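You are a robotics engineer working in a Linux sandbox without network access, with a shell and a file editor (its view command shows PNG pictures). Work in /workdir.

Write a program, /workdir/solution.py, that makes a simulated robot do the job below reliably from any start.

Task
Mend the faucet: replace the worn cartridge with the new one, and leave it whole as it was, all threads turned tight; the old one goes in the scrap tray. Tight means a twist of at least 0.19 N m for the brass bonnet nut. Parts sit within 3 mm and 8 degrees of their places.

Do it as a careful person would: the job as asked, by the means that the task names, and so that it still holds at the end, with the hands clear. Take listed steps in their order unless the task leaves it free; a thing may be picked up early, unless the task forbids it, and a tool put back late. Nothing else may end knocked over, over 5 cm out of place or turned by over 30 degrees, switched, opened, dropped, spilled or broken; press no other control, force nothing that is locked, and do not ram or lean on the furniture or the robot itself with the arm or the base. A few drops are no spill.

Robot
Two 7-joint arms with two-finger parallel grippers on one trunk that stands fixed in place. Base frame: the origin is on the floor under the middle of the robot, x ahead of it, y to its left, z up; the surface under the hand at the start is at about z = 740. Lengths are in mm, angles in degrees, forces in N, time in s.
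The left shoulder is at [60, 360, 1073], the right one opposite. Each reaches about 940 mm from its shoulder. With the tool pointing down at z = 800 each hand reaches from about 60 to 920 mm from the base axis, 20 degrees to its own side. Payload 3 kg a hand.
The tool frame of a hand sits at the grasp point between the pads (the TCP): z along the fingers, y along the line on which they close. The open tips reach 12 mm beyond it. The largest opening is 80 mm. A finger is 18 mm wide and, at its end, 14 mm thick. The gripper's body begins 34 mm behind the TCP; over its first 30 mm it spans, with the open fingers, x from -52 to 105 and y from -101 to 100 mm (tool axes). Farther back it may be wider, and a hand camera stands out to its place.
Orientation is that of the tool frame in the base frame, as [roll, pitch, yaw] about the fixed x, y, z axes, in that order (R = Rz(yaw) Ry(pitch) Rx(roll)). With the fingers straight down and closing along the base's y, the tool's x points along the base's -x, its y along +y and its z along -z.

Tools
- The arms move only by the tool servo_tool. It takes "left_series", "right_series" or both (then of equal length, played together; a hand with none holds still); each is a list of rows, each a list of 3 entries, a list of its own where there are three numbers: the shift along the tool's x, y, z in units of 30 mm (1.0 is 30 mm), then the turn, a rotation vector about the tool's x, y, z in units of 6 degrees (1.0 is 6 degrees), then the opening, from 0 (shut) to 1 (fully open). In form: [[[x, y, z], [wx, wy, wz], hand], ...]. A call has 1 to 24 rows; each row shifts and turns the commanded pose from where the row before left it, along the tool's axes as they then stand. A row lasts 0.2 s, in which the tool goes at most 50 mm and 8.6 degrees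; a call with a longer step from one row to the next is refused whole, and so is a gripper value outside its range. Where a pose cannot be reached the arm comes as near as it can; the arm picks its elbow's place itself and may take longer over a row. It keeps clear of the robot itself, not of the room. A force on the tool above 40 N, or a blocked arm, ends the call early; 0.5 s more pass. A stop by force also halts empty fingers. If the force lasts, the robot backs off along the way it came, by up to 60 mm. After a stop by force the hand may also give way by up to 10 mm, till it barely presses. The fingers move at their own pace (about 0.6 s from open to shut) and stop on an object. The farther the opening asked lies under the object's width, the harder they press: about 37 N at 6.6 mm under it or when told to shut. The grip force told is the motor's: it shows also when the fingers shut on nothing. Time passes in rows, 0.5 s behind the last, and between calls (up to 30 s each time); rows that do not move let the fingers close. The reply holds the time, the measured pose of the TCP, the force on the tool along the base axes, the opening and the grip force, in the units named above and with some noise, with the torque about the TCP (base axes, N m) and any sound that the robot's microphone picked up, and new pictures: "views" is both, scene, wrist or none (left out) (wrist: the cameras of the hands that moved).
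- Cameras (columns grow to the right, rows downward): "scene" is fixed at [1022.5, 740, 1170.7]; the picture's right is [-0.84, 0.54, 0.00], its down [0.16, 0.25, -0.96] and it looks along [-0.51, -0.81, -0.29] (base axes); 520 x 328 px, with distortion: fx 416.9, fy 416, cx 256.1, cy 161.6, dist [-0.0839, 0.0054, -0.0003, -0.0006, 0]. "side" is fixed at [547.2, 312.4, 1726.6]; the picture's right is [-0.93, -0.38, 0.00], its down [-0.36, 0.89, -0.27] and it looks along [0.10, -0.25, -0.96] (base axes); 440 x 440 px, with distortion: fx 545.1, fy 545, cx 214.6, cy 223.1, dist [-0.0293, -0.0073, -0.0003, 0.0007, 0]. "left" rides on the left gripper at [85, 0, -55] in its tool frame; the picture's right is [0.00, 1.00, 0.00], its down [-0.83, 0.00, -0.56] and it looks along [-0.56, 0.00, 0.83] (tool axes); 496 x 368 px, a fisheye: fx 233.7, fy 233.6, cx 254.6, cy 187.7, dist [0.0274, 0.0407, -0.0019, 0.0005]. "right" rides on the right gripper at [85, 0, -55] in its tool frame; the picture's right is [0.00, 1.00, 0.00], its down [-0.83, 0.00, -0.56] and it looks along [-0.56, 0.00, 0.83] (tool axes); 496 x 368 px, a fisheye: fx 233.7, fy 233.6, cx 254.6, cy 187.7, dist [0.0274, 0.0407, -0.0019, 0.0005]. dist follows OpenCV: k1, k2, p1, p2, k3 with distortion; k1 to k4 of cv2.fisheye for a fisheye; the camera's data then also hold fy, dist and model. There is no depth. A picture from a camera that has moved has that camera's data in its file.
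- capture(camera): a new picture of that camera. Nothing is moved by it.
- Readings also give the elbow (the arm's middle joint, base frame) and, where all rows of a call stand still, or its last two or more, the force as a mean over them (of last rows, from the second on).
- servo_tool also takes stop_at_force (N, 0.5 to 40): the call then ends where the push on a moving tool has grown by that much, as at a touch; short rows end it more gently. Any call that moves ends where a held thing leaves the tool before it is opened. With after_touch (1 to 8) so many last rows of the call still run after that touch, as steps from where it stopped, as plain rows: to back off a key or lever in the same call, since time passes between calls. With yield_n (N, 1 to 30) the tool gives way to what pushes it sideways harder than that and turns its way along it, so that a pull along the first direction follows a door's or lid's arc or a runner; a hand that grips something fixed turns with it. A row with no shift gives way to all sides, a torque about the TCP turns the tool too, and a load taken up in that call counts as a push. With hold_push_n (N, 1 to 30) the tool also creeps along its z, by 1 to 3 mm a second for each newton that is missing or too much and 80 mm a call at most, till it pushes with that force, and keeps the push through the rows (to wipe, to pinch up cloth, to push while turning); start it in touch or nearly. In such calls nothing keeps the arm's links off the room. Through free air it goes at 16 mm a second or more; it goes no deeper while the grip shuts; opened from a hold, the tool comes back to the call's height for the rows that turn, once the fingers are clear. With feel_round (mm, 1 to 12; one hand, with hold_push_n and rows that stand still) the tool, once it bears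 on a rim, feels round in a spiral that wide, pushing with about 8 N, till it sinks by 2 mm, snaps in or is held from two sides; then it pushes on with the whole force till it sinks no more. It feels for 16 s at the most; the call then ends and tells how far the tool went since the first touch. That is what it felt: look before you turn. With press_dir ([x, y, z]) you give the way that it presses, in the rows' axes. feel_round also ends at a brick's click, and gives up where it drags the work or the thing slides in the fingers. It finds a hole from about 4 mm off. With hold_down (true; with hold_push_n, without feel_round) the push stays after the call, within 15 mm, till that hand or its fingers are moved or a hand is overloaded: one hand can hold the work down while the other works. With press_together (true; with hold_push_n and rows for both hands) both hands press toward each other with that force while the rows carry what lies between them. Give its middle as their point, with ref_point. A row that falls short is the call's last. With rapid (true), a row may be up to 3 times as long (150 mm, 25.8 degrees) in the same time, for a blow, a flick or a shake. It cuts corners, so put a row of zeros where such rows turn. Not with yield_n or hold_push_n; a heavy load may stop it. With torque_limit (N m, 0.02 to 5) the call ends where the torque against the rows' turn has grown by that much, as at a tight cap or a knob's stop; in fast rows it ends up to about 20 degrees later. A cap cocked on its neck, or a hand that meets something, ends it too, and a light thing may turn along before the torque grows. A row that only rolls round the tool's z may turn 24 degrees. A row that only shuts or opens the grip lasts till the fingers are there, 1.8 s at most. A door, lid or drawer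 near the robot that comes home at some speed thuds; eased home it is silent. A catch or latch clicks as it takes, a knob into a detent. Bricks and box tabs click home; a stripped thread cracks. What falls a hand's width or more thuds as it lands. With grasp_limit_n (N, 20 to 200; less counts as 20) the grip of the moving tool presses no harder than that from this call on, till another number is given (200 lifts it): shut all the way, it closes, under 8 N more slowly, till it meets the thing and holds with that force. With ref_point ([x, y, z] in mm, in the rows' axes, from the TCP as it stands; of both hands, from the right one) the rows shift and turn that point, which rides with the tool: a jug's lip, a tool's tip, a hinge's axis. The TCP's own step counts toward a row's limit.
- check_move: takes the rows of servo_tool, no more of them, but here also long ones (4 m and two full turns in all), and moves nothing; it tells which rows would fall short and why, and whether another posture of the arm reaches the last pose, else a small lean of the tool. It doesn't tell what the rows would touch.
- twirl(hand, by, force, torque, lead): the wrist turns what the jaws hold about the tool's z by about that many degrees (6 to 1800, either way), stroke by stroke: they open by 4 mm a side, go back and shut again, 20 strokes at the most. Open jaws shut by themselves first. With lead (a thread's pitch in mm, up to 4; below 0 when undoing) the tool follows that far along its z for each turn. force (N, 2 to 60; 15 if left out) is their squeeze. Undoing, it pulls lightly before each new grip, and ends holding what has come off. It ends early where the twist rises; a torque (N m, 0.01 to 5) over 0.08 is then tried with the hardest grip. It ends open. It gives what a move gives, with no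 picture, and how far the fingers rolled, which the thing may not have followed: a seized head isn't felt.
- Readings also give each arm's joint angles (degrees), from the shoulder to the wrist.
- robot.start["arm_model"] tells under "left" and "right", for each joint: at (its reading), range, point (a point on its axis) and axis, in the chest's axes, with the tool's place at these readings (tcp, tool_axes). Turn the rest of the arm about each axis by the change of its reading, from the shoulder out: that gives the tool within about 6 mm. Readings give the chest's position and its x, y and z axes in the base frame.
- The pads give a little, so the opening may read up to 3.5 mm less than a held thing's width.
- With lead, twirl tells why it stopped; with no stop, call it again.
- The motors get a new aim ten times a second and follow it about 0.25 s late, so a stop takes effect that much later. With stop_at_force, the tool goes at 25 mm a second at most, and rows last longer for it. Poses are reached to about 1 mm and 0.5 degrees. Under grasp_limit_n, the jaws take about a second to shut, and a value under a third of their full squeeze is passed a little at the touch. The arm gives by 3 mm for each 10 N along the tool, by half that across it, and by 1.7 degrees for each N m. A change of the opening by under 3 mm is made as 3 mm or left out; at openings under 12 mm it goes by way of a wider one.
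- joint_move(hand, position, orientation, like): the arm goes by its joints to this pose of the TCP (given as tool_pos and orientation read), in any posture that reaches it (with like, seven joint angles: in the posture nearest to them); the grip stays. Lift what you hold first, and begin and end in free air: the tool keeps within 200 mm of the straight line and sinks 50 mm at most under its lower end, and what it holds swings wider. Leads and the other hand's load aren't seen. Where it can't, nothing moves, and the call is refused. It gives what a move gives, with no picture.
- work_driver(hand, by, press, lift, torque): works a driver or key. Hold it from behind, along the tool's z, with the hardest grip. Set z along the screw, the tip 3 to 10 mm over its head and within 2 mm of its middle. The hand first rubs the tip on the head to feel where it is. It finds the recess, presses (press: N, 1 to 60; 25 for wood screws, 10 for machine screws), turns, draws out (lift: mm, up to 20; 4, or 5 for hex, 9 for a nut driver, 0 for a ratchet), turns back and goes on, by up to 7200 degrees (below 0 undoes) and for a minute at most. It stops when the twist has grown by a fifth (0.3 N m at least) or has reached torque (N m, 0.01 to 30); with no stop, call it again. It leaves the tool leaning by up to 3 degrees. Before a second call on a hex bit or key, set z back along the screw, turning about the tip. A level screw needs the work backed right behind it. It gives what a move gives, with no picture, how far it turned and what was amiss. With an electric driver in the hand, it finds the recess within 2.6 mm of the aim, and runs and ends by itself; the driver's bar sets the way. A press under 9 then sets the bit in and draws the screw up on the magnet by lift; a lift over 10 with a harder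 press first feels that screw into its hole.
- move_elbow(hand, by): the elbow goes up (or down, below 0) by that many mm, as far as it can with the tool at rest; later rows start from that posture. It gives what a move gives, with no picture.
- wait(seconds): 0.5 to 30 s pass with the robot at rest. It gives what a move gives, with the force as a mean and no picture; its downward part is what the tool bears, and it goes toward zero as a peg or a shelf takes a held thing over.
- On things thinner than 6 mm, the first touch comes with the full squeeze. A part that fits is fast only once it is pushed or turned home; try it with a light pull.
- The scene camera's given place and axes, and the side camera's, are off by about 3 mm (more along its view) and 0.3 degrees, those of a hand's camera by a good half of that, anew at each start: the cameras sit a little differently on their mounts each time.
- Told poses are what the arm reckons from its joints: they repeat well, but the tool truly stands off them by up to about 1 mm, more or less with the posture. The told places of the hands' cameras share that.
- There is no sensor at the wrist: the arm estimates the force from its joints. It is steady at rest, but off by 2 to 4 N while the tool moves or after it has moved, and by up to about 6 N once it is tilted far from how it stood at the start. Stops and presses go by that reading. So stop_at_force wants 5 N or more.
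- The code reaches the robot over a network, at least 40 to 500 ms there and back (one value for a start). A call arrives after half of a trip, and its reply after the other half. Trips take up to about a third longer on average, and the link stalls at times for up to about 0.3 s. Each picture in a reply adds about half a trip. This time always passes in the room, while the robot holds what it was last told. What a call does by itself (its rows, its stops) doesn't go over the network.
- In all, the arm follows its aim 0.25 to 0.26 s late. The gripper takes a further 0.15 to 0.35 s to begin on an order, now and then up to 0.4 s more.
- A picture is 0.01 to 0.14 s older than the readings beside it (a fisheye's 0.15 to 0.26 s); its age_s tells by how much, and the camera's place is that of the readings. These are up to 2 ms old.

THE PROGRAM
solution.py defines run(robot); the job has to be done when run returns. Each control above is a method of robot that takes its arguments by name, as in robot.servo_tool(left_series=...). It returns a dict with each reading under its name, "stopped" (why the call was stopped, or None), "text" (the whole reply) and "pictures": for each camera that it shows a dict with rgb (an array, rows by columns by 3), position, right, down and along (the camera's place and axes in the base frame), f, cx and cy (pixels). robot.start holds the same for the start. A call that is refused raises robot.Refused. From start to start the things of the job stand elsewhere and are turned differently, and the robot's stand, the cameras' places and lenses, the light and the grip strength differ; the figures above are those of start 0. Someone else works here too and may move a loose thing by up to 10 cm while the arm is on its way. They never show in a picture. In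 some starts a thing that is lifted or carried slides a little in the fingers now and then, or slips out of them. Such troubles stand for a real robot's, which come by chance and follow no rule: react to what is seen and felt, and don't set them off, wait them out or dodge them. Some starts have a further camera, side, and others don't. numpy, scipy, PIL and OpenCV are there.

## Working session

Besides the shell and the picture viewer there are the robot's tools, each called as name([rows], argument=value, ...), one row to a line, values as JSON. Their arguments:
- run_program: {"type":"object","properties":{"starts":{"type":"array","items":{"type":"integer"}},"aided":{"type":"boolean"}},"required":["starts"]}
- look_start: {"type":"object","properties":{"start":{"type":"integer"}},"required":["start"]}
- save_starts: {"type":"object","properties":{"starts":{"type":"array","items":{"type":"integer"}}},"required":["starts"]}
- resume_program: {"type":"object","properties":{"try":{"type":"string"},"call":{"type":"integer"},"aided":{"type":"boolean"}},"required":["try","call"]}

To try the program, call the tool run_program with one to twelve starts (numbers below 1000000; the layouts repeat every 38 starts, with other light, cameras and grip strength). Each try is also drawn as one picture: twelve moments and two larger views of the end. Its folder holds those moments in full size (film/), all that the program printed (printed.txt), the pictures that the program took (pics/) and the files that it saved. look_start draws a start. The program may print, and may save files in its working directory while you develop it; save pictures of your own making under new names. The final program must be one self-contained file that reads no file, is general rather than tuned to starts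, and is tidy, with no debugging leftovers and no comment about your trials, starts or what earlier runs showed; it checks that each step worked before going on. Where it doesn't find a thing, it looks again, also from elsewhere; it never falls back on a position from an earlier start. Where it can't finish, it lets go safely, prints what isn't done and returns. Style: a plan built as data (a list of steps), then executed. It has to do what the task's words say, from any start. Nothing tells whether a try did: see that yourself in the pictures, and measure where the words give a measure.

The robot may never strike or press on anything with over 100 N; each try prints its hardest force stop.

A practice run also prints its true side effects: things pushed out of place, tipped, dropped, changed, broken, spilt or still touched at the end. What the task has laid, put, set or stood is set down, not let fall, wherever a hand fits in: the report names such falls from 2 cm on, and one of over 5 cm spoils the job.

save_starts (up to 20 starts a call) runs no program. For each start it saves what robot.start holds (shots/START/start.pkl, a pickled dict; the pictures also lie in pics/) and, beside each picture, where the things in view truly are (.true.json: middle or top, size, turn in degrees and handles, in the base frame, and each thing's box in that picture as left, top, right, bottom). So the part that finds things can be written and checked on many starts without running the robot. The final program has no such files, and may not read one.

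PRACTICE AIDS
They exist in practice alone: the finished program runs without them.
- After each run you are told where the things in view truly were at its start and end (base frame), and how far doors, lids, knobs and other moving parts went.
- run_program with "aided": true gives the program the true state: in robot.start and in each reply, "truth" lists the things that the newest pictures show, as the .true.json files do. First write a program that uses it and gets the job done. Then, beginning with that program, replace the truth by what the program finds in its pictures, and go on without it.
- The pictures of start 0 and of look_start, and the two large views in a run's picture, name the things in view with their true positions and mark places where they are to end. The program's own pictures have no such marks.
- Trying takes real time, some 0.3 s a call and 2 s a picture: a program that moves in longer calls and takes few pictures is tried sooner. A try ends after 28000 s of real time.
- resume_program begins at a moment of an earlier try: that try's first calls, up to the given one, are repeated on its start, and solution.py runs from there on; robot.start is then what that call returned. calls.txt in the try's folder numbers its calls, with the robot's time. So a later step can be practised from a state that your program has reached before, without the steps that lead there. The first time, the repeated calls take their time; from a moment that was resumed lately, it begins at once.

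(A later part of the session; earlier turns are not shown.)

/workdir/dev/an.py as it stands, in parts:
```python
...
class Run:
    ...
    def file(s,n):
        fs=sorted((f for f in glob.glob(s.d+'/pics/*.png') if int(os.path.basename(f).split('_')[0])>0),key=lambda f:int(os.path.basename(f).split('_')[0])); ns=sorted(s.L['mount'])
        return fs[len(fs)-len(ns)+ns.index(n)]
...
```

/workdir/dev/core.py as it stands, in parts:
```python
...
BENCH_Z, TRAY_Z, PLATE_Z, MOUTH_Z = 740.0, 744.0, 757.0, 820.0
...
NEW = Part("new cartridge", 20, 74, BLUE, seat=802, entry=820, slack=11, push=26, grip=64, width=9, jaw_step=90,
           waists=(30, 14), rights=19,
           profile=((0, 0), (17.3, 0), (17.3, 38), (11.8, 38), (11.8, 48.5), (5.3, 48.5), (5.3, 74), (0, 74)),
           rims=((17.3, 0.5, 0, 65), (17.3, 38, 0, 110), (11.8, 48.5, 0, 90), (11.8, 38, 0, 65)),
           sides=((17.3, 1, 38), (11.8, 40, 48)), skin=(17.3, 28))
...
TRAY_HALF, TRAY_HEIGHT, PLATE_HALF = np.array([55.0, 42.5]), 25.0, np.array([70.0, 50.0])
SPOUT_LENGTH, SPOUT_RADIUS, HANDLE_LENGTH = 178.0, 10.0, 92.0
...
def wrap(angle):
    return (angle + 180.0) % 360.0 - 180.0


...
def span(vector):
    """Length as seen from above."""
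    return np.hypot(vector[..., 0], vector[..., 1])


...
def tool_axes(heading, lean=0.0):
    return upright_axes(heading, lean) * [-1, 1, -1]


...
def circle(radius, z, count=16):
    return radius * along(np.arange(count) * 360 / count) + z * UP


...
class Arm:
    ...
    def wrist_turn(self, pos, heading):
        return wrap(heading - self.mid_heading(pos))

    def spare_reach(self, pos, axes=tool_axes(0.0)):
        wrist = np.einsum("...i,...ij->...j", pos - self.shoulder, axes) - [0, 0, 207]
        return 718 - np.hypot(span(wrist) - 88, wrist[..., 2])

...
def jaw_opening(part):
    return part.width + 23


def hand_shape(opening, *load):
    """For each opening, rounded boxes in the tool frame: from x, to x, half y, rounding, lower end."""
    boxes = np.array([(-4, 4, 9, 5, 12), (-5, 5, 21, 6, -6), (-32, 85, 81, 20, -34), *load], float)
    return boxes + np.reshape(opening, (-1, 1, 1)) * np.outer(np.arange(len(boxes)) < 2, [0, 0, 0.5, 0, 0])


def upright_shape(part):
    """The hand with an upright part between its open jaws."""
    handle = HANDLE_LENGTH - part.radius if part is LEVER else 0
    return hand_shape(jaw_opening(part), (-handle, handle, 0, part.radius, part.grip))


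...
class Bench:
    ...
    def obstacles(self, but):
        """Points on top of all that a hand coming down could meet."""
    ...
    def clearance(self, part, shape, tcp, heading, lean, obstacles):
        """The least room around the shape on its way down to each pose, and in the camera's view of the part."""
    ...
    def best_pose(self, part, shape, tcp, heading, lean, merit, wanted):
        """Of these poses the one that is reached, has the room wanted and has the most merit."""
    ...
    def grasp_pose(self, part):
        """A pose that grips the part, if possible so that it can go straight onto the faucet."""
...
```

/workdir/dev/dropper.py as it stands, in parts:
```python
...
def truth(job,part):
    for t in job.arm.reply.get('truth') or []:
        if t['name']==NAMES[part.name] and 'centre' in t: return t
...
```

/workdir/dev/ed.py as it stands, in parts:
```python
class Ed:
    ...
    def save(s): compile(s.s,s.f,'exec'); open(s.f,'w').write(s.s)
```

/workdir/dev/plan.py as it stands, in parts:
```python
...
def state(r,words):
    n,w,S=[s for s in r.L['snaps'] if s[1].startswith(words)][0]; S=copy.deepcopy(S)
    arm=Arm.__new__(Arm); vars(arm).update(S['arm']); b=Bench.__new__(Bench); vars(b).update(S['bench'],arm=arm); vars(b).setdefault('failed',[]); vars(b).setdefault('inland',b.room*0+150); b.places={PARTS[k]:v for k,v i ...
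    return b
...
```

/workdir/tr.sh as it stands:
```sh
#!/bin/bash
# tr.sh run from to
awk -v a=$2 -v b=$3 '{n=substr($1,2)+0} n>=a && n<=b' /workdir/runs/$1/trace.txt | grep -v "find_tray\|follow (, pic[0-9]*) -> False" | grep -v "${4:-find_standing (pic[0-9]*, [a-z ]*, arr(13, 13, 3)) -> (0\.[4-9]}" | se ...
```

```bash
cd /workdir; cat t37.py; echo -----; cat t38.py; echo ----; cat t34.py; echo; cat dev/dropper.py; ./tr.sh 041_start20 146 175
```

```text
from dev.plan import *
b=state(Run('041_start20'),'push in'); O=b.obstacles(NEW)
for tcp,h,l in [([746.3,6.7,816.6],203.9,-23.9),([746.1,7.7,815.4],203.9,-23.9),([749.8,8.7,821.8],23.9,7.9),([751.3,8.9,804],203.9,-23.9),([751.3,8.9,804],23.9,7.9),([751.3,8.9,804],23.9,24)]:
    tcp=np.array(tcp); S=upright_shape(NEW)
    L=(np.linspace([30,0,0],[178,0,0],150)@upright_axes(b.faucet.yaw).T+b.faucet.foot+812*UP-tcp)@tool_axes(h,l)
    print([float(b.clearance(NEW,S[:,[i]],tcp[None],np.array([h]),np.array([l]),O)[0].round(1)) for i in range(4)],'spout axis in tool frame',[L[np.abs(L[:,1]-y).argmin()] for y in (-100,-43,-30,30,43,100)])
print(b.faucet)
-----
from dev.an import *
r=Run('041_start20'); F=r.L['bench']['faucet']; ns=[n for n in sorted(r.L['mount']) if 12<n<164]; P=[r.pic(n) for n in ns]
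A=upright_axes(F.yaw)
for x in range(40,200,12):
    res=[]
    for z,rad in product(np.arange(780,860,1.),(8,9,10,11,12)):
        c=F.foot+A@[x,0,z]; s=[]
        for p in P:
            if not p.shows(c[None])[0]: continue
            ac=unit(np.cross(A[:,0],p.place-c)); pts=np.array([c+sg*rad*ac+d*A[:,0] for sg in(1,-1) for d in (-3,0,3)])
            s.append(p.edge_score((pts,pts+0.1*A[:,0]),np.zeros((1,3)),np.eye(3)[None])[0])
        res.append((np.mean(s),z,rad))
    print(x,np.array(max(res)))
----
from dev.plan import *
import time
Arm.can_reach=lambda *a:True
b=state(Run('031_start9'),'take off the ring')
i=np.argmax(np.minimum(b.room,60)+np.min([span(b.spots-o) for o in b.obstacles(None)[::3]],0)-np.maximum(span(b.spots-b.arm.shoulder)-650,0)); s=b.spots[i]; print(s,b.room[i])
for part,tilt,roll in [(LEVER,90,90),(LEVER,173,0),(DOME,90,0),(DOME,180,0),(NUT,90,0),(NUT,180,0),(NEW,90,0),(NEW,109,0)]:
    A=upright_axes(30.,tilt)@upright_axes(float(roll))
    if part is LEVER and tilt==173: A=upright_axes(30.,173 if (upright_axes(30.,173.)[2,0]>0) else 187.)
    pose=Pose(s-(surface(part)@A.T)[:,2].min()*UP,A); t=time.process_time()
    try:
        g,c=b.lying_grasp(part,pose); t1=time.process_time(); p=b.tipping_pose(c)
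        top=tool_axes(0.,c.lean)@c.pose.axes[:,2]
        print(f'{part.name:14}{tilt} grasp z{g[0][2]-740:.0f} h{g[1]:.0f} lean {g[2]:.0f} mid{c.pose.middle} w{c.width:.0f} handle{c.pose.axes[:,0]} -> lean {c.lean} h {c.height:.0f} tilt {np.degrees(np.arccos(top[2])):.0f} | {p[0]} {t1-t:.1f}s {time.process_time()-t1:.1f}s')
    except Mishap as e: print(part.name,tilt,e)

import sys; sys.path.insert(0,'/workdir/dev')
import wrap as W, core, numpy as np
from core import *
NAMES={'lever':'faucet lever','dome':'chrome dome','nut':'brass bonnet nut','ring':'limit ring','new cartridge':'new cartridge','worn cartridge':'worn cartridge'}
def truth(job,part):
    for t in job.arm.reply.get('truth') or []:
        if t['name']==NAMES[part.name] and 'centre' in t: return t
def rng(job): return np.random.default_rng(int(abs(job.bench.faucet.foot[0]*1e4+job.bench.faucet.yaw*1e3))+len(W.LOG['calls']))
def drop(job,part):
    job.take(part); R=rng(job)
    arm=job.arm; b=job.bench
    far=span(b.spots-arm.shoulder); room=b.room.copy(); b.room=np.where(far<720,room,0)
    try: tcp,h,l=b.parking_pose(job.hold)
    except Mishap: b.room=room; tcp,h,l=b.parking_pose(job.hold)
    b.room=room
    tcp=arm.nearest_reachable(at_height(tcp+0.1*(b.faucet.foot-tcp),950),40)
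    lean=R.choice([-80,-95,-135] if part is not LEVER else [-100,-135,-140])
    h=bearing(tcp-arm.shoulder)-arm.sign*R.uniform(95,115)
    z=950 if lean>-110 else 1030
    job.go(at_height(tcp,z),h,0.)
    try: job.go(at_height(tcp,z),h,float(lean))
    except Mishap as e: W.note(f'lean cut {e}')
    job.hold=None; arm.set_jaws(80)
    job.go(at_height(tcp,z),h,0.); arm.lift_elbow(); job.go(at_height(tcp,950)); arm.look(); t=truth(job,part); W.note(f'DROP {part.name} lean {lean} at {tcp} -> {t}')
    if t: job.bench.room[span(job.bench.spots-np.array(t['centre']))<60]=0; job.bench.room=np.minimum(job.bench.room,span(job.bench.spots-np.array(t['centre']))-30); job.fallen=getattr(job,'fallen',{})|{part:t}
def photos(job):
    c=job.bench.faucet.foot
    for turn in job.sweep((-120,0,120)): job.look_from(at_height(c,HIGH_Z),turn)
    for part,t in job.fallen.items():
        if t['centre'][2]<700: continue
        W.note('PHOTO '+part.name)
        for turn in job.sweep((-110,0,110)): job.look_from(at_height(np.array(t['centre'])+rng(job).normal(0,8,3),TRAVEL_Z),turn)
def probe(job):
    arm=job.arm; job.rise(); b=job.bench
    i=np.argmax(np.minimum(b.room,70)+np.minimum(np.min([span(b.spots-p.foot) for p in b.places.values()],0),200)/2-np.maximum(span(b.spots-arm.shoulder)-680,0)); s=b.spots[i]; arm.set_jaws(50)
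    W.note(f'spot {s} room {b.room[i]}')
    h=bearing(s-arm.shoulder)-arm.sign*100
    job.go(at_height(s,935),h,0.); job.go(at_height(s,810))
    for lean in (30,38,46,-50,-58,-66,-74):
        job.go(at_height(s,810),h,float(lean)); job.feel_down(at_height(s,745),step=2.5); W.note(f'PROBE {lean} {arm.reading("tool_pos")[2]-740} {arm.reading("joint angles")} {arm.reply["stopped"]}'); job.go(at_height(s,810))
    job.go(None,h,0.); job.rise()
def topple(job,part):
    job.take(part); R=rng(job); arm=job.arm; b=job.bench
    lean=float(R.choice([-75,-80,-130] if part is not LEVER else [-90,-135,-135])); z={-75:830,-80:840,-90:860,-130:960,-135:975}[lean]
    spots,merit=b.free_spots(part,30); spot,h=(a.ravel() for a in np.meshgrid(range(len(spots)),np.arange(0.,360,20)))
    tcp=spots[spot]*[1,1,0]+z*UP; axes=tool_axes(h,lean); side=np.abs(np.sin(np.radians(h-bearing(tcp-arm.shoulder))))
    ok=(np.abs(arm.wrist_turn(tcp,h))<90)&(arm.spare_reach(tcp,axes)>20)&(arm.spare_reach(at_height(tcp[0],0)*0+tcp*[1,1,0]+975*UP)>10)&(side>0.85)
    room=b.clearance(part,hand_shape(60,(0,0,0,75,-130)),tcp,h,np.full(len(h),lean),b.obstacles(part)); m=np.where(ok,merit[spot]+2*np.minimum(room,25)+R.normal(0,3,len(h)),-1e9); i=m.argmax()
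    h=arm.mid_heading(tcp[i])+arm.wrist_turn(tcp[i],h[i]); tcp=tcp[i]; W.note(f'TOPPLE {tcp} {h} {lean} room {room[i]} {m[i]}')
    top=at_height(tcp,max(z,950)); job.go(top,h,0.)
    try: job.go(top,h,lean); job.go(tcp)
    except Mishap as e: W.note(f'lean cut {e}')
    job.hold=None; arm.set_jaws(80); job.go(top); job.go(top,h,0.); arm.lift_elbow(); job.go(at_height(tcp,935)); arm.look(); t=truth(job,part)
    say=lambda t:t and (t['centre'],t['tilt'])
    core.print(f'DROP {part.name} lean {lean} -> {say(t)}')
    if not t or t['centre'][2]<700: return
    b.pending=tcp
def fix(job,part):
    b=job.bench; say=lambda t:t and (t['centre'],t['tilt'])
    if getattr(b,'pending',None) is None: return
    job.missing[part]=b.pending; b.pending=None
    for k in range(3):
        try: job.recover(); break
        except Mishap as e: core.print(f'  mishap {e}')
    job.missing.pop(part,None); core.print(f'  END {say(truth(job,part))} est {b.places.get(part) and b.places[part].foot}')
[146] find_standing (pic146, worn cartridge) -> (0.60, [639.4   16.53 744.  ])
[146] STEP push in the new cartridge
[146] > lower_onto_faucet (, new cartridge)
[146] > take (, new cartridge)
[147]    mv3 t238.8 [639.7, 16.1, 935.3] [180.0, -0.1, -99.9] F[0.1, -0.1, -1.1] Tz0.06 g32.0   
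[147] > read_yaw (, new cartridge)
[148]    mv20 t243.4 [751.1, 9.2, 934.1] [-179.9, 0.1, 27.9] F[-0.3, -0.5, -0.2] Tz0.12 g32.0   
[150]    mv14 t246.9 [751.6, 9.2, 935.3] [179.9, 0.4, -61.8] F[-1.9, 0.7, 0.4] Tz0.12 g32.0   
[152]    mv14 t250.4 [751.9, 9.0, 934.8] [-179.7, 0.2, -152.0] F[-1.7, 1.4, 0.5] Tz0.07 g32.0   
[154]    mv14 t253.9 [751.6, 9.4, 935.2] [-179.9, -0.2, 118.2] F[-0.9, -0.2, 1.1] Tz-0.03 g32.0   
[155] find_standing (pic149, new cartridge) -> (0.00, None)
[155] find_standing (pic149, new cartridge) -> (0.00, None)
[155] find_standing (pic149, lever) -> (0.33, [ 636.56 -153.17  740.  ])
[155] find_standing (pic149, lever) -> (0.33, [ 636.55 -153.2   740.  ])
[155] find_standing (pic149, new cartridge) -> (0.00, None)
[155] find_standing (pic151, new cartridge) -> (0.63, [751.38   8.95 740.  ])
[155] find_standing (pic153, new cartridge) -> (0.76, [751.28   8.9  740.  ])
[155] find_standing (pic155, lever) -> (0.38, [ 634.94 -154.48  740.  ])
[155] find_standing (pic155, new cartridge) -> (0.76, [751.25   8.89 740.  ])
[155] peak_yaw (arr(360,)) -> 219.90
[155] best_pose (, new cartridge, 15) -> ([751.25   8.89 804.  ], 203.90, -24.00)
[156]    mv24 t260.8 [716.1, -7.0, 935.1] [-179.9, -15.9, -64.5] F[-0.9, 0.0, -0.3] Tz0.04 g32.0   
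[157]    mv13 t264.0 [698.2, -14.3, 935.6] [179.9, -23.9, 24.0] F[-0.2, -0.6, 1.4] Tz0.16 g32.0   
[158] find_standing (pic158, new cartridge) -> (0.35, [751.69   8.85 740.  ])
[159]    mv3 t265.5 [733.5, 1.0, 846.4] [179.9, -23.8, 23.8] F[-0.6, 0.6, 0.8] Tz0.04 g32.0   
[160]    mv2 t266.5 [736.8, 2.5, 840.5] [179.9, -23.9, 23.9] F[-1.6, 0.0, 0.8] Tz0.12 g32.0 {'saf': 7}  
[161] find_standing (pic161, new cartridge) -> (0.00, None)
[161] find_standing (pic161, new cartridge) -> (0.24, [744.96   8.88 740.  ])
[161] find_standing (pic161, nut) -> (0.00, None)
[161] find_standing (pic161, nut) -> (0.35, [ 777.6  -138.11  757.  ])
[161] find_standing (pic161, worn cartridge) -> (0.24, [638.73  16.05 744.  ])
[161] find_standing (pic161, worn cartridge) -> (0.35, [686.41 118.62 740.  ])
[162]    mv1 t267.9 [736.8, 2.5, 840.4] [179.9, -23.9, 23.9] F[-1.5, 0.0, 0.8] Tz0.14 g32.0   
[163]    mv10 t270.2 [746.3, 6.7, 816.6] [179.8, -23.9, 23.9] F[0.6, 0.4, 0.4] Tz0.12 g32.0 {'saf': 7} STOP row 8 : force 
[164]    mv4 t271.2 [746.4, 6.6, 816.6] [179.8, -23.9, 23.9] F[-0.4, -0.6, 2.7] Tz0.11 g32.0 {'saf': 7} STOP row 2 : force 
[164] PRINT While trying to push in the new cartridge: something is in the way of the hand.
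[164] STEP push in the new cartridge
[164] > lower_onto_faucet (, new cartridge)
[164] > take (, new cartridge)
[165]    mv4 t272.7 [698.5, -15.5, 933.9] [179.9, -24.0, 23.8] F[-0.2, -0.5, 0.6] Tz0.01 g32.0   
[165] best_pose (, new cartridge, 15) -> ([751.69   8.85 804.  ], 203.90, -24.00)
[166]    mv2 t273.7 [698.4, -15.2, 935.4] [179.9, -23.9, 23.9] F[0.2, 0.7, -0.3] Tz-0.03 g32.0   
[167] find_standing (pic167, new cartridge) -> (0.35, [751.53   9.3  740.  ])
[168]    mv3 t275.4 [734.1, 1.7, 846.7] [-180.0, -24.3, 23.9] F[-0.2, 0.3, -0.1] Tz0.01 g32.0   
[169]    mv2 t276.4 [737.5, 2.4, 840.8] [-180.0, -24.4, 23.9] F[-1.3, 0.0, 1.1] Tz0.05 g32.0 {'saf': 7}  
[170] find_standing (pic170, new cartridge) -> (0.00, None)
[170] find_standing (pic170, new cartridge) -> (0.30, [742.67   9.2  740.  ])
[170] find_standing (pic170, nut) -> (0.00, None)
[170] find_standing (pic170, nut) -> (0.32, [ 777.55 -138.19  757.  ])
[170] find_standing (pic170, worn cartridge) -> (0.21, [638.48  16.07 744.  ])
[170] find_standing (pic170, worn cartridge) -> (0.33, [687.8  120.54 740.  ])
[171]    mv1 t277.8 [737.1, 3.3, 840.6] [-180.0, -24.4, 23.9] F[0.4, 0.1, 0.5] Tz0.06 g32.0   
[172]    mv10 t280.1 [746.1, 7.7, 815.4] [179.9, -23.9, 23.9] F[-0.6, -0.5, 0.6] Tz0.16 g32.0 {'saf': 7} STOP row 9 : force 
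[173]    mv4 t281.1 [746.2, 7.6, 815.7] [179.8, -23.9, 23.9] F[0.7, -0.8, 0.2] Tz0.22 g32.0 {'saf': 7} STOP row 2 : force 
[173] PRINT While trying to push in the new cartridge: something is in the way of the hand.
[173] STEP push in the new cartridge
[173] > lower_onto_faucet (, new cartridge)
[173] > take (, new cartridge)
[174]    mv4 t282.6 [698.5, -14.4, 934.6] [179.9, -23.9, 23.9] F[-0.5, 1.5, -0.2] Tz-0.02 g32.0   
[174] best_pose (, new cartridge, 15) -> ([751.53   9.3  804.  ], 23.90, 8.00)
[175]    mv24 t288.0 [733.8, 1.4, 934.5] [179.7, 6.6, -149.0] F[-0.9, -1.2, 1.0] Tz0.11 g32.0   
```

```bash
cd /workdir; python3 - <<'E'
from dev.an import *
r=Run('041_start20'); ims=[cv2.imread(r.file(n)) for n in (149,151,153,155,161,170)]
cv2.imwrite('view/f.png',np.vstack([np.hstack(ims[:3]),np.hstack(ims[3:])]))
E
./tr.sh 041_start20 175 260 | grep -v find_standing | head -50
```

```text
[175]    mv24 t288.0 [733.8, 1.4, 934.5] [179.7, 6.6, -149.0] F[-0.9, -1.2, 1.0] Tz0.11 g32.0   
[176]    mv2 t289.0 [734.8, 2.1, 934.6] [179.6, 8.0, -155.9] F[-0.3, 1.1, -0.1] Tz0.07 g32.0   
[178]    mv3 t290.7 [745.7, 6.8, 846.9] [179.9, 8.0, -156.1] F[-0.7, 1.3, -0.2] Tz0.08 g32.0   
[179]    mv2 t291.6 [746.4, 7.2, 840.0] [179.9, 7.9, -156.1] F[-0.5, 0.0, -0.9] Tz0.11 g32.0 {'saf': 7}  
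[181]    mv1 t292.8 [748.0, 7.0, 840.1] [179.9, 7.9, -156.1] F[-0.6, -0.4, -1.4] Tz0.14 g32.0   
[182]    mv10 t294.8 [749.8, 8.7, 821.8] [180.0, 7.9, -156.1] F[-0.1, -0.6, 1.2] Tz0.04 g32.0 {'saf': 7} STOP row 7 : force 
[183]    mv5 t295.9 [749.8, 8.7, 821.8] [180.0, 7.9, -156.1] F[-0.8, 0.8, 0.5] Tz0.05 g32.0 {'saf': 7} STOP row 3 : force 
[183] PRINT While trying to push in the new cartridge: something is in the way of the hand.
[183] STEP push in the new cartridge
[183] > lower_onto_faucet (, new cartridge)
[183] > take (, new cartridge)
[184]    mv4 t297.3 [735.1, 2.0, 934.6] [179.9, 7.9, -156.1] F[-0.9, -0.2, 0.5] Tz0.03 g32.0   
[184] best_pose (, new cartridge, 15) -> ([752.04   9.19 804.  ], 203.90, -24.00)
[185]    mv24 t302.7 [699.9, -13.3, 935.6] [179.9, -23.0, 16.9] F[1.1, 0.5, 1.5] Tz0.07 g32.0   
[186]    mv2 t303.7 [699.2, -15.1, 935.6] [179.9, -23.8, 23.9] F[-0.3, 0.8, 0.3] Tz0.02 g32.0   
[188]    mv3 t305.2 [733.9, 2.3, 847.2] [-180.0, -24.1, 24.0] F[-0.2, 0.2, 1.8] Tz0.08 g32.0   
[189]    mv2 t306.2 [737.9, 2.8, 840.5] [-180.0, -24.1, 23.9] F[0.7, -0.2, 1.5] Tz0.04 g32.0 {'saf': 7}  
[191]    mv1 t307.7 [737.9, 2.7, 840.2] [-180.0, -24.1, 23.9] F[0.9, 0.0, 1.5] Tz0.04 g32.0   
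[192]    mv10 t309.9 [746.2, 6.7, 815.8] [179.9, -24.1, 23.9] F[0.3, -0.9, -0.1] Tz0.21 g32.0 {'saf': 7} STOP row 8 : force 
[193]    mv4 t310.9 [746.4, 6.6, 816.2] [179.9, -24.1, 23.9] F[0.3, -0.4, 1.4] Tz0.13 g32.0 {'saf': 7} STOP row 2 : force 
[193] PRINT While trying to push in the new cartridge: something is in the way of the hand.
[194]    mv4 t312.3 [698.8, -14.0, 934.0] [-180.0, -24.2, 23.9] F[0.0, 0.1, -0.2] Tz0.14 g32.0   
[195]    mv4 t313.7 [698.8, -14.7, 1050.6] [179.9, -23.9, 23.9] F[0.5, -0.1, 0.2] Tz0.0 g32.0   
[195] PRINT Not done: push in the new cartridge; put the ring back; put the nut back; tighten the nut; push the dome back on; push the lever back on; take the hand away.
```

View /workdir/view/f.png

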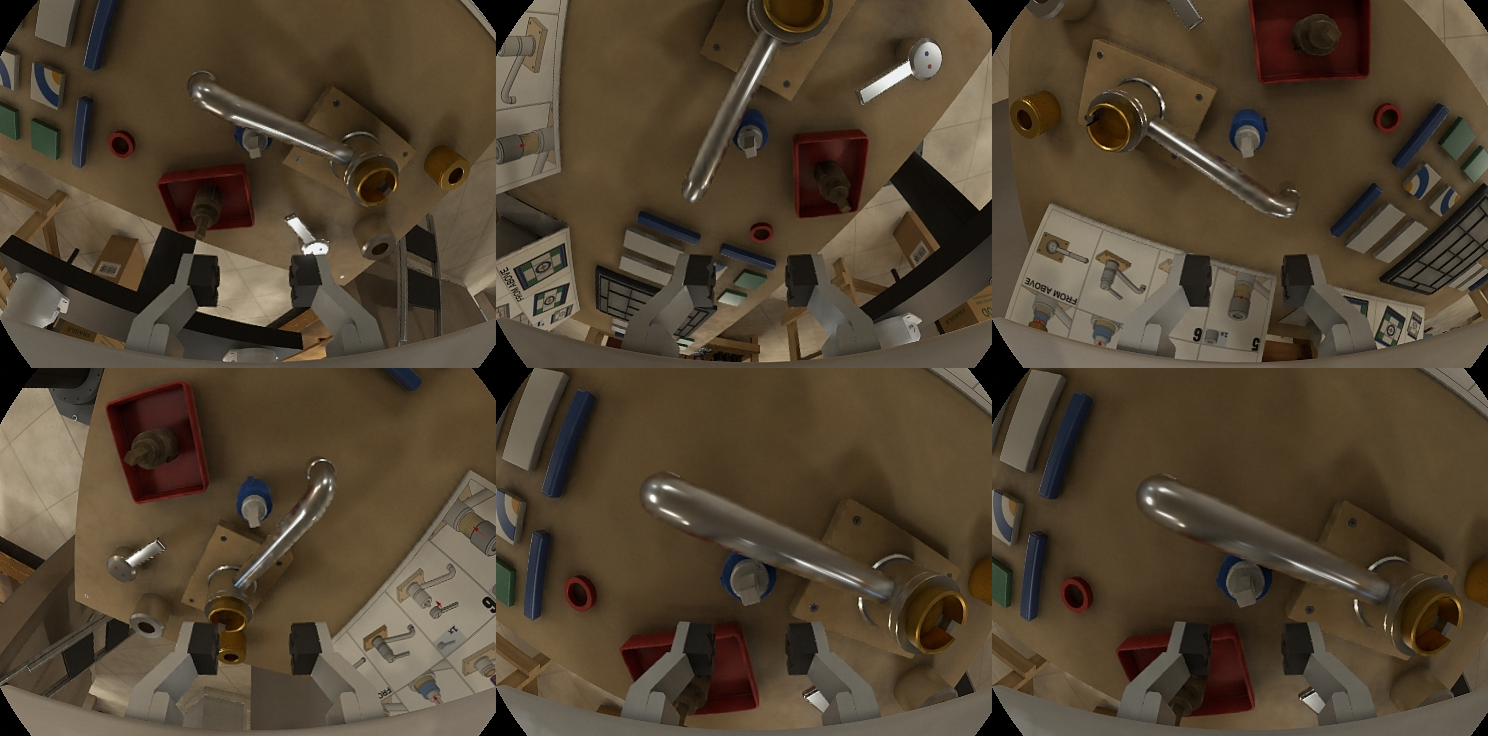

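```bash
cd /workdir; grep -n "new cartridge, arr" runs/041_start20/trace.txt | head -12 | cut -c1-160; python3 - <<'E'
from dev.an import *
for name in ('041_start20','040_start20'):
    r=Run(name); last=None
    for t in r.L['start'].get('truth') or []:
        if t['name']=='new cartridge': print('start',t)
    for n in sorted(r.L['mount']):
        t=r.truth(n,'new cartridge')
        if t and (last is None or np.linalg.norm(np.subtract(t['centre'],last))>3): print(name,n,t['centre'],t['yaw']); last=t['centre']
E
```

```text
22:[26] find_standing (pic14, new cartridge, arr(108852, 3)) -> (0.17, [652.44 209.86 740.  ])
23:[26] find_standing (pic16, new cartridge, arr(108852, 3)) -> (0.18, [665.72 204.15 740.  ])
24:[26] find_standing (pic18, new cartridge, arr(108852, 3)) -> (0.15, [643.49 186.29 740.  ])
25:[26] find_standing (pic20, new cartridge, arr(108852, 3)) -> (0.30, [817.16 179.56 740.  ])
26:[26] find_standing (pic22, new cartridge, arr(108852, 3)) -> (0.73, [751.64   9.6  740.  ])
27:[26] find_standing (pic24, new cartridge, arr(108852, 3)) -> (0.75, [751.53   9.19 740.  ])
28:[26] find_standing (pic26, new cartridge, arr(108852, 3)) -> (0.72, [751.62   9.25 740.  ])
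45:[36] find_standing (pic36, new cartridge, arr(13, 13, 3)) -> (0.00, None)
46:[36] find_standing (pic36, new cartridge, arr(28934, 3)) -> (0.00, None)
55:[38] find_standing (pic38, new cartridge, arr(13, 13, 3)) -> (0.00, None)
56:[38] find_standing (pic38, new cartridge, arr(28934, 3)) -> (0.00, None)
85:[55] find_standing (pic55, new cartridge, arr(13, 13, 3)) -> (0.00, None)
start {'name': 'new cartridge', 'centre': [750.0, 11.0, 777.0], 'size': [35.0, 38.0, 74.0], 'yaw': 42.0, 'tilt': 0, 'foot_top_z': [740.0, 814.0]}
041_start20 5 [750.0, 11.0, 777.0] 42.0
start {'name': 'new cartridge', 'centre': [750.0, 11.0, 777.0], 'size': [35.0, 38.0, 74.0], 'yaw': 42.0, 'tilt': 0, 'foot_top_z': [740.0, 814.0]}
040_start20 5 [750.0, 11.0, 777.0] 42.0
```

```bash
cd /workdir; cat layouts.py | head -30; ls shots | tr '\n' ' '; python3 layouts.py | head -45
```

```text
from cam import *
import numpy as np
def things(s):
    th={}
    for f in glob.glob(f'/workdir/shots/{s}/pics/*.true.json'):
        for t in json.load(open(f))['things']:
            if 'centre' in t: th[t['name']]=t
            elif 'top' in t: th.setdefault(t['name'],dict(t,centre=t['top']))
    return th
def lay(s):
    d,_=start(s); th=things(s)
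    D=th.get('chrome dome') ; F=np.array(D['centre'][:2]); a=(D['yaw']+180)%360
    return d,th,F,a
if __name__=='__main__':
  for s in range(40):
    d,th,F,a=lay(s); c,si=np.cos(np.radians(a)),np.sin(np.radians(a))
    def uv(p): q=np.array(p[:2])-F; return int(q[0]*c+q[1]*si),int(-q[0]*si+q[1]*c)
    def rr(p): return int(np.hypot(p[0]-60,p[1]+360)),int(np.hypot(p[0]-60,p[1]-360))
    C=th['new cartridge'];T=th['scrap tray'];L=th.get('faucet leaflet')
    print(s,'F',F.astype(int),int(a),rr(F),'| C',uv(C['centre']),rr(C['centre']),int(C['yaw']),'| T',uv(T['centre']),rr(T['centre']),'| L',(uv(L['centre']),int((L['yaw']-a)%360-180)) if L else None,'|',int(d['left_tool_pos'][2]),int(d['right_tool_pos'][2]))
0 1 10 11 12 13 14 15 16 17 18 19 2 20 21 22 23 24 25 26 27 28 29 3 30 31 32 33 34 35 36 37 38 39 4 5 6 7 8 9 0 F [619 -60] 45 (634, 699) | C (-92, 140) (516, 551) 97 | T (103, 128) (712, 598) | L ((137, -188), 1) | 1040 1094
1 F [ 780 -105] 90 (763, 857) | C (22, 105) (674, 757) 163 | T (165, 46) (794, 737) | L None | 1075 1045
2 F [654  46] 45 (719, 671) | C (-127, -78) (616, 723) -120 | T (102, 81) (811, 636) | L None | 1063 1122
3 F [619  11] 45 (670, 659) | C (-103, -72) (590, 716) -143 | T (155, 83) (814, 636) | L ((50, -292), -9) | 1047 1078
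4 F [ 780 -105] 90 (763, 857) | C (161, 42) (795, 743) 92 | T (26, 145) (640, 722) | L None | 1073 1108
5 F [619 -60] 45 (634, 699) | C (-84, 173) (523, 519) 56 | T (158, 98) (770, 646) | L ((103, -311), 11) | 1077 1092
6 F [619 -60] 45 (634, 699) | C (-56, 145) (552, 548) 50 | T (74, 158) (682, 561) | L ((99, -249), 15) | 1059 1120
7 F [ 495 -530] 0 (467, 990) | C (-103, 44) (355, 908) -120 | T (73, 126) (509, 917) | L None | 1127 1133
8 F [ 689 -131] 45 (669, 797) | C (-175, -9) (521, 805) -135 | T (21, 113) (650, 688) | L None | 1057 1038
9 F [619 -60] 45 (634, 699) | C (-48, 105) (564, 588) -27 | T (197, 59) (814, 698) | L None | 1063 1090
10 F [654 -95] 45 (650, 748) | C (-107, 48) (532, 693) 86 | T (183, -8) (827, 801) | L None | 1140 1073
11 F [495 -80] 0 (517, 618) | C (-29, 115) (566, 520) 142 | T (192, 28) (698, 750) | L ((170, -205), -1) | 1143 1040
12 F [ 689 -131] 45 (669, 797) | C (-21, 108) (610, 687) 156 | T (135, 120) (760, 711) | L None | 1066 1133
13 F [ 689 -131] 45 (669, 797) | C (32, -77) (733, 879) 99 | T (211, 88) (840, 768) | L None | 1099 1098
14 F [619 -60] 45 (634, 699) | C (-3, 78) (612, 621) -37 | T (116, 129) (726, 602) | L ((83, -199), 9) | 1092 1122
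15 F [ 689 -131] 45 (669, 797) | C (0, -121) (729, 918) -51 | T (210, 60) (847, 793) | L None | 1122 1055
16 F [583 -25] 45 (621, 649) | C (-118, 13) (503, 628) 22 | T (-108, 124) (497, 517) | L ((155, -302), -14) | 1042 1064
17 F [780  -5] 90 (802, 807) | C (-105, 90) (677, 786) -105 | T (95, 116) (753, 661) | L None | 1065 1106
18 F [689  11] 45 (730, 719) | C (-159, 151) (548, 541) 62 | T (177, 160) (884, 650) | L None | 1058 1144
19 F [619  11] 45 (670, 659) | C (183, -24) (855, 744) 154 | T (143, 99) (801, 615) | L ((62, -256), 6) | 1071 1068
20 F [ 780 -105] 90 (763, 857) | C (116, 30) (783, 773) 42 | T (121, 142) (690, 672) | L None | 1088 1144
21 F [ 689 -131] 45 (669, 797) | C (-152, 79) (497, 714) -38 | T (85, 119) (711, 696) | L None | 1045 1074
22 F [583 -25] 45 (621, 649) | C (-106, 74) (503, 567) 11 | T (183, 115) (790, 596) | L None | 1102 1045
23 F [619  11] 45 (670, 659) | C (-79, 115) (578, 530) -24 | T (129, 154) (787, 560) | L ((103, -222), 6) | 1120 1049
24 F [619  11] 45 (670, 659) | C (-62, -74) (629, 721) 8 | T (74, 126) (731, 561) | L None | 1120 1088
25 F [583 -25] 45 (621, 649) | C (37, 133) (644, 526) 173 | T (154, 49) (765, 643) | L ((77, -262), -5) | 1086 1092
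26 F [619  11] 45 (670, 659) | C (-89, -82) (607, 727) 94 | T (162, 72) (822, 649) | L None | 1099 1116
27 F [689 -60] 45 (696, 756) | C (-142, -92) (608, 834) 28 | T (51, 115) (718, 657) | L None | 1088 1128
28 F [689 -60] 45 (696, 756) | C (-127, 64) (555, 677) 48 | T (205, 68) (878, 760) | L None | 1108 1066
29 F [654 -95] 45 (650, 748) | C (15, 161) (627, 591) 151 | T (144, 86) (766, 698) | L ((97, -254), -15) | 1135 1108
30 F [619 -60] 45 (634, 699) | C (-92, 9) (543, 683) 130 | T (125, 73) (741, 658) | L ((54, -208), 3) | 1113 1059
31 F [654 -95] 45 (650, 748) | C (137, 96) (757, 686) 124 | T (210, 6) (848, 797) | L None | 1039 1044
32 F [654 -95] 45 (650, 748) | C (-134, -11) (532, 753) -175 | T (110, 132) (724, 643) | L None | 1050 1127
33 F [619 -60] 45 (634, 699) | C (156, 94) (768, 650) -134 | T (24, 157) (632, 548) | L None | 1146 1046
34 F [ 689 -131] 45 (669, 797) | C (-83, 140) (542, 652) 21 | T (144, 145) (763, 690) | L None | 1084 1056
35 F [ 689 -131] 45 (669, 797) | C (-55, 86) (585, 706) 14 | T (138, 120) (762, 712) | L None | 1114 1073
36 F [654 -95] 45 (650, 748) | C (-97, -36) (576, 778) 151 | T (17, 132) (633, 620) | L ((104, -253), -16) | 1043 1046
37 F [619 -60] 45 (634, 699) | C (-38, 77) (578, 617) -64 | T (104, 110) (715, 616) | L None | 1117 1057
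38 F [619 -60] 45 (634, 699) | C (-92, 140) (516, 551) 97 | T (103, 128) (712, 598) | L None | 1118 1107
39 F [ 780 -105] 90 (763, 857) | C (22, 105) (674, 757) 163 | T (165, 46) (794, 737) | L None | 1140 1067
```

```bash
cd /workdir; cp dev/core.py dev/core_v5.py; cat > e1.py <<'E'
from dev.ed import Ed
e=Ed()
e.rep('''SPOUT_LENGTH, SPOUT_RADIUS, HANDLE_LENGTH = 178.0, 10.0, 92.0
HANDLE = np.linspace([22, 0, 20.7], [90, 0, 35.4], 18)  # its middle line
''','''SPOUT_RADIUS, HANDLE_LENGTH = 10.0, 92.0
SPOUT = np.array([[30, 0, 788], [88, 0, 806], [148, 0, 821], [163, 0, 822], [178, 0, 811], [184, 0, 790]])  # its middle line
HANDLE = np.linspace([22, 0, 20.7], [90, 0, 35.4], 18)  # the lever's handle, likewise
''')
e.rep('''        spout = np.linspace([30, 0, 0], [SPOUT_LENGTH, 0, 0], 20)[:, None] + circle(SPOUT_RADIUS, MOUTH_Z + 2, 4)
        fixed = [spout.reshape(-1, 3), circle(28, MOUTH_Z), rectangle(PLATE_HALF, PLATE_Z)]
''','''        ridge = SPOUT_RADIUS * np.array([[0, -1, 0], [0, -0.7, 0.7], [0, 0, 1], [0, 0.7, 0.7], [0, 1, 0]])
        fixed = [(dotted(SPOUT)[:, None] + ridge).reshape(-1, 3), circle(28, MOUTH_Z), rectangle(PLATE_HALF, PLATE_Z)]
''')
e.rep('''def rectangle(half''','''def dotted(corners):
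    """Points at most 8 mm apart on the line through these corners."""
    return np.concatenate([np.linspace(a, b, int(np.linalg.norm(b - a) / 8) + 1, endpoint=False)
                           for a, b in zip(corners, corners[1:])] + [corners[-1:]])


def rectangle(half''')
e.rep('''    corners = np.array(part.profile, float)
    section = [np.linspace(a, b, int(span(b - a) / 8) + 1, endpoint=False) for a, b in zip(corners, np.roll(corners, -1, 0))]
    points = [circle(radius, z, 24) for radius, z in np.concatenate(section)]
''','''    points = [circle(radius, z, 24) for radius, z in dotted(np.array([*part.profile, part.profile[0]]))[:-1]]
''')
e.rep("    return part.width + 23\n","    return part.width + min(1.5 * part.width, 23)\n")
e.save()
E
python3 e1.py; cat > t39.py <<'E'
from dev.plan import *
b=state(Run('041_start20'),'push in'); O=b.obstacles(NEW)
for tcp,h,l in [([746.3,6.7,816.6],203.9,-23.9),([746.1,7.7,815.4],203.9,-23.9),([749.8,8.7,821.8],23.9,7.9)]:
    tcp=np.array(tcp); S=hand_shape(32)
    print([float(b.clearance(NEW,S[:,[i]],tcp[None],np.array([h]),np.array([l]),O)[0].round(1)) for i in range(3)])
tcp=np.array([751.3,8.9,804]); S=upright_shape(NEW)
print('heading / leans',list(range(-24,25,8)))
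for h in np.arange(0,360,10.)+219.9-220:
    ls=np.arange(-24,25,8.); T=np.tile(tcp,(len(ls),1))
    print(int(round(h)),int(wrap(4*(h-219.9))/4),b.clearance(NEW,S[:,:3],T,np.full(len(ls),h),ls,O).round(0), b.clearance(NEW,S,T,np.full(len(ls),h),ls,O).round(0),b.arm.spare_reach(T,tool_axes(h,ls)).round(0),int(b.arm.wrist_turn(tcp,h)))
E
python3 t39.py
```

```text
[1.9, 4.0, 4.0]
[1.4, 4.0, 4.0]
[2.9, 11.2, 11.3]
heading / leans [-24, -16, -8, 0, 8, 16, 24]
0 -40 [ -3.  -1.   2.   6.   5.  -7. -14.] [ -6.  -4.  -2.  -1.   0.  -7. -14.] [-60. -33.  -6.  20.  43.  63.  81.] -73
10 -30 [ -7.  -3.   1.   4.   5.  -8. -17.] [ -7.  -4.  -2.  -1.   0.  -8. -17.] [-66. -37.  -8.  20.  45.  67.  85.] -63
20 -20 [ -9.  -5.  -1.   0.   1.  -8. -19.] [ -9.  -5.  -2.  -1.   0.  -8. -19.] [-70. -39.  -9.  20.  46.  69.  88.] -53
30 -10 [-11.  -6.  -4.  -3.  -2.  -7. -19.] [-11.  -6.  -4.  -3.  -2.  -7. -19.] [-71. -39.  -9.  20.  46.  69.  88.] -43
40 0 [-13.  -8.  -5.  -5.  -4.  -4. -14.] [-13.  -8.  -5.  -5.  -4.  -4. -14.] [-69. -38.  -8.  20.  46.  68.  87.] -33
50 9 [-13.  -7.  -6.  -6.  -5.  -7. -18.] [-13.  -7.  -6.  -6.  -5.  -7. -18.] [-64. -35.  -7.  20.  44.  66.  84.] -23
60 19 [-12.  -6.  -6.  -6.  -6.  -9. -20.] [-12.  -6.  -6.  -6.  -6.  -9. -20.] [-58. -31.  -5.  20.  42.  62.  78.] -13
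70 29 [-13.  -7.  -6.  -6.  -6.  -8. -20.] [-13.  -7.  -6.  -6.  -6.  -8. -20.] [-49. -25.  -2.  20.  39.  57.  71.] -3
80 39 [-13.  -7.  -6.  -6.  -6. -10. -19.] [-13.  -7.  -6.  -6.  -6. -10. -19.] [-38. -17.   2.  20.  36.  50.  62.] 6
90 -40 [-11.  -6.  -6.  -6.  -6.  -9. -19.] [-11.  -6.  -6.  -6.  -6.  -9. -19.] [-25.  -9.   6.  20.  32.  42.  51.] 16
100 -30 [ -9.  -6.  -6.  -6.  -6. -10. -19.] [ -9.  -6.  -6.  -6.  -6. -10. -19.] [-12.  -0.  10.  20.  28.  34.  39.] 26
110 -20 [ -6.  -6.  -6.  -6.  -6.  -9. -20.] [ -6.  -6.  -6.  -6.  -6.  -9. -20.] [ 2.  9. 15. 20. 23. 25. 25.] 36
120 -10 [ -6.  -6.  -6.  -6.  -6.  -9. -20.] [ -6.  -6.  -6.  -6.  -6.  -9. -20.] [16. 19. 20. 20. 18. 15. 11.] 46
130 0 [ -6.  -6.  -6.  -6.  -6.  -9. -20.] [ -6.  -6.  -6.  -6.  -6.  -9. -20.] [30. 28. 25. 20. 13.  6. -3.] 56
140 9 [ -6.  -6.  -6.  -6.  -6.  -9. -20.] [ -6.  -6.  -6.  -6.  -6.  -9. -20.] [ 43.  37.  29.  20.   9.  -4. -17.] 66
150 19 [ -2.  -3.  -5.  -6.  -6.  -9. -20.] [ -2.  -3.  -5.  -6.  -6.  -9. -20.] [ 55.  45.  33.  20.   4. -12. -30.] 76
160 29 [  3.   2.  -0.  -2.  -4.  -7. -16.] [  1.   1.  -0.  -2.  -4.  -7. -16.] [ 66.  53.  37.  20.   0. -20. -42.] 86
170 39 [ 4.  4.  4.  3.  0. -2. -8.] [ 1.  1.  0. -1. -2. -4. -8.] [ 74.  59.  40.  20.  -3. -27. -52.] 96
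180 -40 [ 4.  4.  4.  4.  2. -1. -3.] [ 1.  1.  0. -1. -2. -4. -6.] [ 81.  63.  43.  20.  -6. -33. -60.] 106
190 -30 [ 4.  4.  4.  4.  1. -3. -7.] [ 1.  1.  0. -1. -2. -4. -7.] [ 85.  67.  45.  20.  -8. -37. -66.] 116
200 -20 [ 3.  2.  1.  0. -1. -5. -9.] [ 1.  1.  0. -1. -2. -5. -9.] [ 88.  69.  46.  20.  -9. -39. -70.] 126
210 -10 [ -1.  -1.  -2.  -3.  -4.  -6. -11.] [ -1.  -1.  -2.  -3.  -4.  -6. -11.] [ 88.  69.  46.  20.  -9. -39. -71.] 136
220 0 [ -3.  -3.  -4.  -5.  -5.  -8. -13.] [ -3.  -3.  -4.  -5.  -5.  -8. -13.] [ 87.  68.  46.  20.  -8. -38. -69.] 146
230 9 [ -4.  -5.  -5.  -6.  -6.  -8. -14.] [ -4.  -5.  -5.  -6.  -6.  -8. -14.] [ 84.  66.  44.  20.  -7. -35. -64.] 156
240 19 [ -6.  -6.  -6.  -6.  -6.  -8. -14.] [ -6.  -6.  -6.  -6.  -6.  -8. -14.] [ 78.  62.  42.  20.  -5. -31. -58.] 166
250 29 [ -6.  -6.  -6.  -6.  -6.  -8. -14.] [ -6.  -6.  -6.  -6.  -6.  -8. -14.] [ 71.  57.  39.  20.  -2. -25. -49.] 176
260 39 [ -6.  -6.  -6.  -6.  -6.  -7. -13.] [ -6.  -6.  -6.  -6.  -6.  -7. -13.] [ 62.  50.  36.  20.   2. -17. -38.] -173
270 -40 [ -6.  -6.  -6.  -6.  -6.  -6. -11.] [ -6.  -6.  -6.  -6.  -6.  -6. -11.] [ 51.  42.  32.  20.   6.  -9. -25.] -163
280 -30 [-6. -6. -6. -6. -6. -6. -9.] [-6. -6. -6. -6. -6. -6. -9.] [ 39.  34.  28.  20.  10.  -0. -12.] -153
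290 -20 [-6. -6. -6. -6. -6. -6. -6.] [-6. -6. -6. -6. -6. -6. -6.] [25. 25. 23. 20. 15.  9.  2.] -143
300 -10 [-6. -6. -6. -6. -6. -6. -7.] [-6. -6. -6. -6. -6. -6. -7.] [11. 15. 18. 20. 20. 19. 16.] -133
310 0 [ -6.  -6.  -6.  -6.  -6.  -6. -13.] [ -6.  -6.  -6.  -6.  -6.  -6. -13.] [-3.  6. 13. 20. 25. 28. 30.] -123
320 9 [ -6.  -6.  -6.  -6.  -6.  -6. -18.] [ -6.  -6.  -6.  -6.  -6.  -6. -18.] [-17.  -4.   9.  20.  29.  37.  43.] -113
330 19 [ -6.  -6.  -6.  -6.  -5.  -8. -19.] [ -6.  -6.  -6.  -6.  -5.  -8. -19.] [-30. -12.   4.  20.  33.  45.  55.] -103
340 29 [ -6.  -6.  -4.  -2.  -0.  -8. -18.] [ -6.  -6.  -4.  -2.  -0.  -8. -18.] [-42. -20.   0.  20.  37.  53.  66.] -93
350 39 [ -4.  -2.   0.   3.   5.  -8. -15.] [ -6.  -4.  -2.  -1.   0.  -8. -15.] [-52. -27.  -3.  20.  40.  59.  74.] -83
```

```bash
cd /workdir; cat > e1.py <<'E'
from dev.ed import Ed
e=Ed()
e.rep('''        skews = (0, -8, 8, -16, 16) if part.jaw_step > 15 else (0,)
        turn, skew, lean = np.array(list(product(np.arange(0.0, 360.0, part.jaw_step), skews, range(-24, 25, 8)))).T
''','''        turn, skew, lean = np.array(list(product(np.arange(0.0, 360.0, part.jaw_step),
                                                 range(-part.skew, part.skew + 1, 8), range(-24, 25, 8)))).T
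''')
e.rep('''        return self.best_pose(part, upright_shape(part), tcp, heading, lean, merit, 15)
''','''        return self.best_pose(part, hand_shape(jaw_opening(part)), tcp, heading, lean, merit, 15)
''')
e.rep('''    "jaw_step",  # the turn from one way of gripping it to the next
''','''    "jaw_step", "skew",  # the turn from one way of gripping it to the next, and how far the jaws may be off it
''')
e.rep('''grip=21, width=44.7, jaw_step=180,
''','''grip=21, width=44.7, jaw_step=180, skew=16,
''')
e.rep('''width=54.8, jaw_step=15,
''','''width=54.8, jaw_step=15, skew=0,
''')
e.rep('''width=47.6, jaw_step=15,
''','''width=47.6, jaw_step=15, skew=0,
''')
e.rep('''width=32.7, jaw_step=15,
''','''width=32.7, jaw_step=15, skew=0,
''')
e.rep('''width=9, jaw_step=90,
''','''width=9, jaw_step=90, skew=40,
''')
e.rep("[(-4, 4, 9, 5, 12), (-5, 5, 21, 6, -6),","[(-8, 8, 13, 1, 12), (-8, 8, 24, 3, -6),")
e.save()
E
python3 e1.py; cat >> t39.py <<'E'
print(b.grasp_pose(NEW)); b.failed.append(b.grasp_pose(NEW)[1]); print(b.grasp_pose(NEW))
E
python3 t39.py | sed -n '1,8p;21,27p;40,44p'
```

```text
[1.9, 4.0, 4.0]
[1.2, 4.0, 4.0]
[2.9, 11.2, 11.3]
heading / leans [-24, -16, -8, 0, 8, 16, 24]
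0 -40 [ -3.  -1.   2.   6.   5.  -7. -14.] [ -6.  -4.  -2.  -1.   0.  -7. -14.] [-60. -33.  -6.  20.  43.  63.  81.] -73
10 -30 [ -7.  -3.   1.   4.   5.  -8. -17.] [ -7.  -4.  -2.  -1.   0.  -8. -17.] [-66. -37.  -8.  20.  45.  67.  85.] -63
20 -20 [ -9.  -5.  -1.   0.   1.  -8. -19.] [ -9.  -5.  -2.  -1.   0.  -8. -19.] [-70. -39.  -9.  20.  46.  69.  88.] -53
30 -10 [-11.  -6.  -3.  -3.  -2.  -7. -19.] [-11.  -6.  -3.  -3.  -2.  -7. -19.] [-71. -39.  -9.  20.  46.  69.  88.] -43
160 29 [  2.   1.  -1.  -2.  -3.  -7. -16.] [  1.   1.  -1.  -2.  -3.  -7. -16.] [ 66.  53.  37.  20.   0. -20. -42.] 86
170 39 [ 4.  4.  4.  2. -1. -3. -8.] [ 1.  1.  0. -1. -2. -4. -8.] [ 74.  59.  40.  20.  -3. -27. -52.] 96
180 -40 [ 4.  4.  4.  4.  2. -1. -3.] [ 1.  1.  0. -1. -2. -4. -6.] [ 81.  63.  43.  20.  -6. -33. -60.] 106
190 -30 [ 4.  4.  4.  4.  1. -3. -7.] [ 1.  1.  0. -1. -2. -4. -7.] [ 85.  67.  45.  20.  -8. -37. -66.] 116
200 -20 [ 3.  2.  1.  0. -1. -5. -9.] [ 1.  1.  0. -1. -2. -5. -9.] [ 88.  69.  46.  20.  -9. -39. -70.] 126
210 -10 [ -1.  -1.  -2.  -3.  -3.  -6. -11.] [ -1.  -1.  -2.  -3.  -3.  -6. -11.] [ 88.  69.  46.  20.  -9. -39. -71.] 136
220 0 [ -3.  -3.  -3.  -3.  -3.  -8. -13.] [ -3.  -3.  -3.  -3.  -3.  -8. -13.] [ 87.  68.  46.  20.  -8. -38. -69.] 146
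350 39 [ -3.  -3.  -1.   2.   4.  -8. -15.] [ -6.  -4.  -2.  -1.   0.  -8. -15.] [-52. -27.  -3.  20.  40.  59.  74.] -83Traceback (most recent call last):
  File "/workdir/t39.py", line 11, in <module>
    print(b.grasp_pose(NEW)); b.failed.append(b.grasp_pose(NEW)[1]); print(b.grasp_pose(NEW))
          ~~~~~~~~~~~~^^^^^
  File "/workdir/dev/core.py", line 904, in grasp_pose
    heading = yaw + turn + skew
              ~~~~^~~~~~
TypeError: unsupported operand type(s) for +: 'NoneType' and 'float'
```

```bash
cd /workdir; sed -i 's/^print(b.grasp_pose(NEW));/b.places[NEW]=Place(np.array([751.3,8.9,740]),219.9); print(b.grasp_pose(NEW));/' t39.py; python3 t39.py | tail -2; cat > solution.py <<'E'
import sys; sys.path.insert(0,'/workdir/dev')
import wrap as W
def run(robot): W.run(robot,resume=('041_start20',146))
E
```

```text
(array([751.3,   8.9, 804. ]), np.float64(187.9), np.float64(0.0))
(array([751.3,   8.9, 804. ]), np.float64(-10.099999999999994), np.float64(8.0))
```

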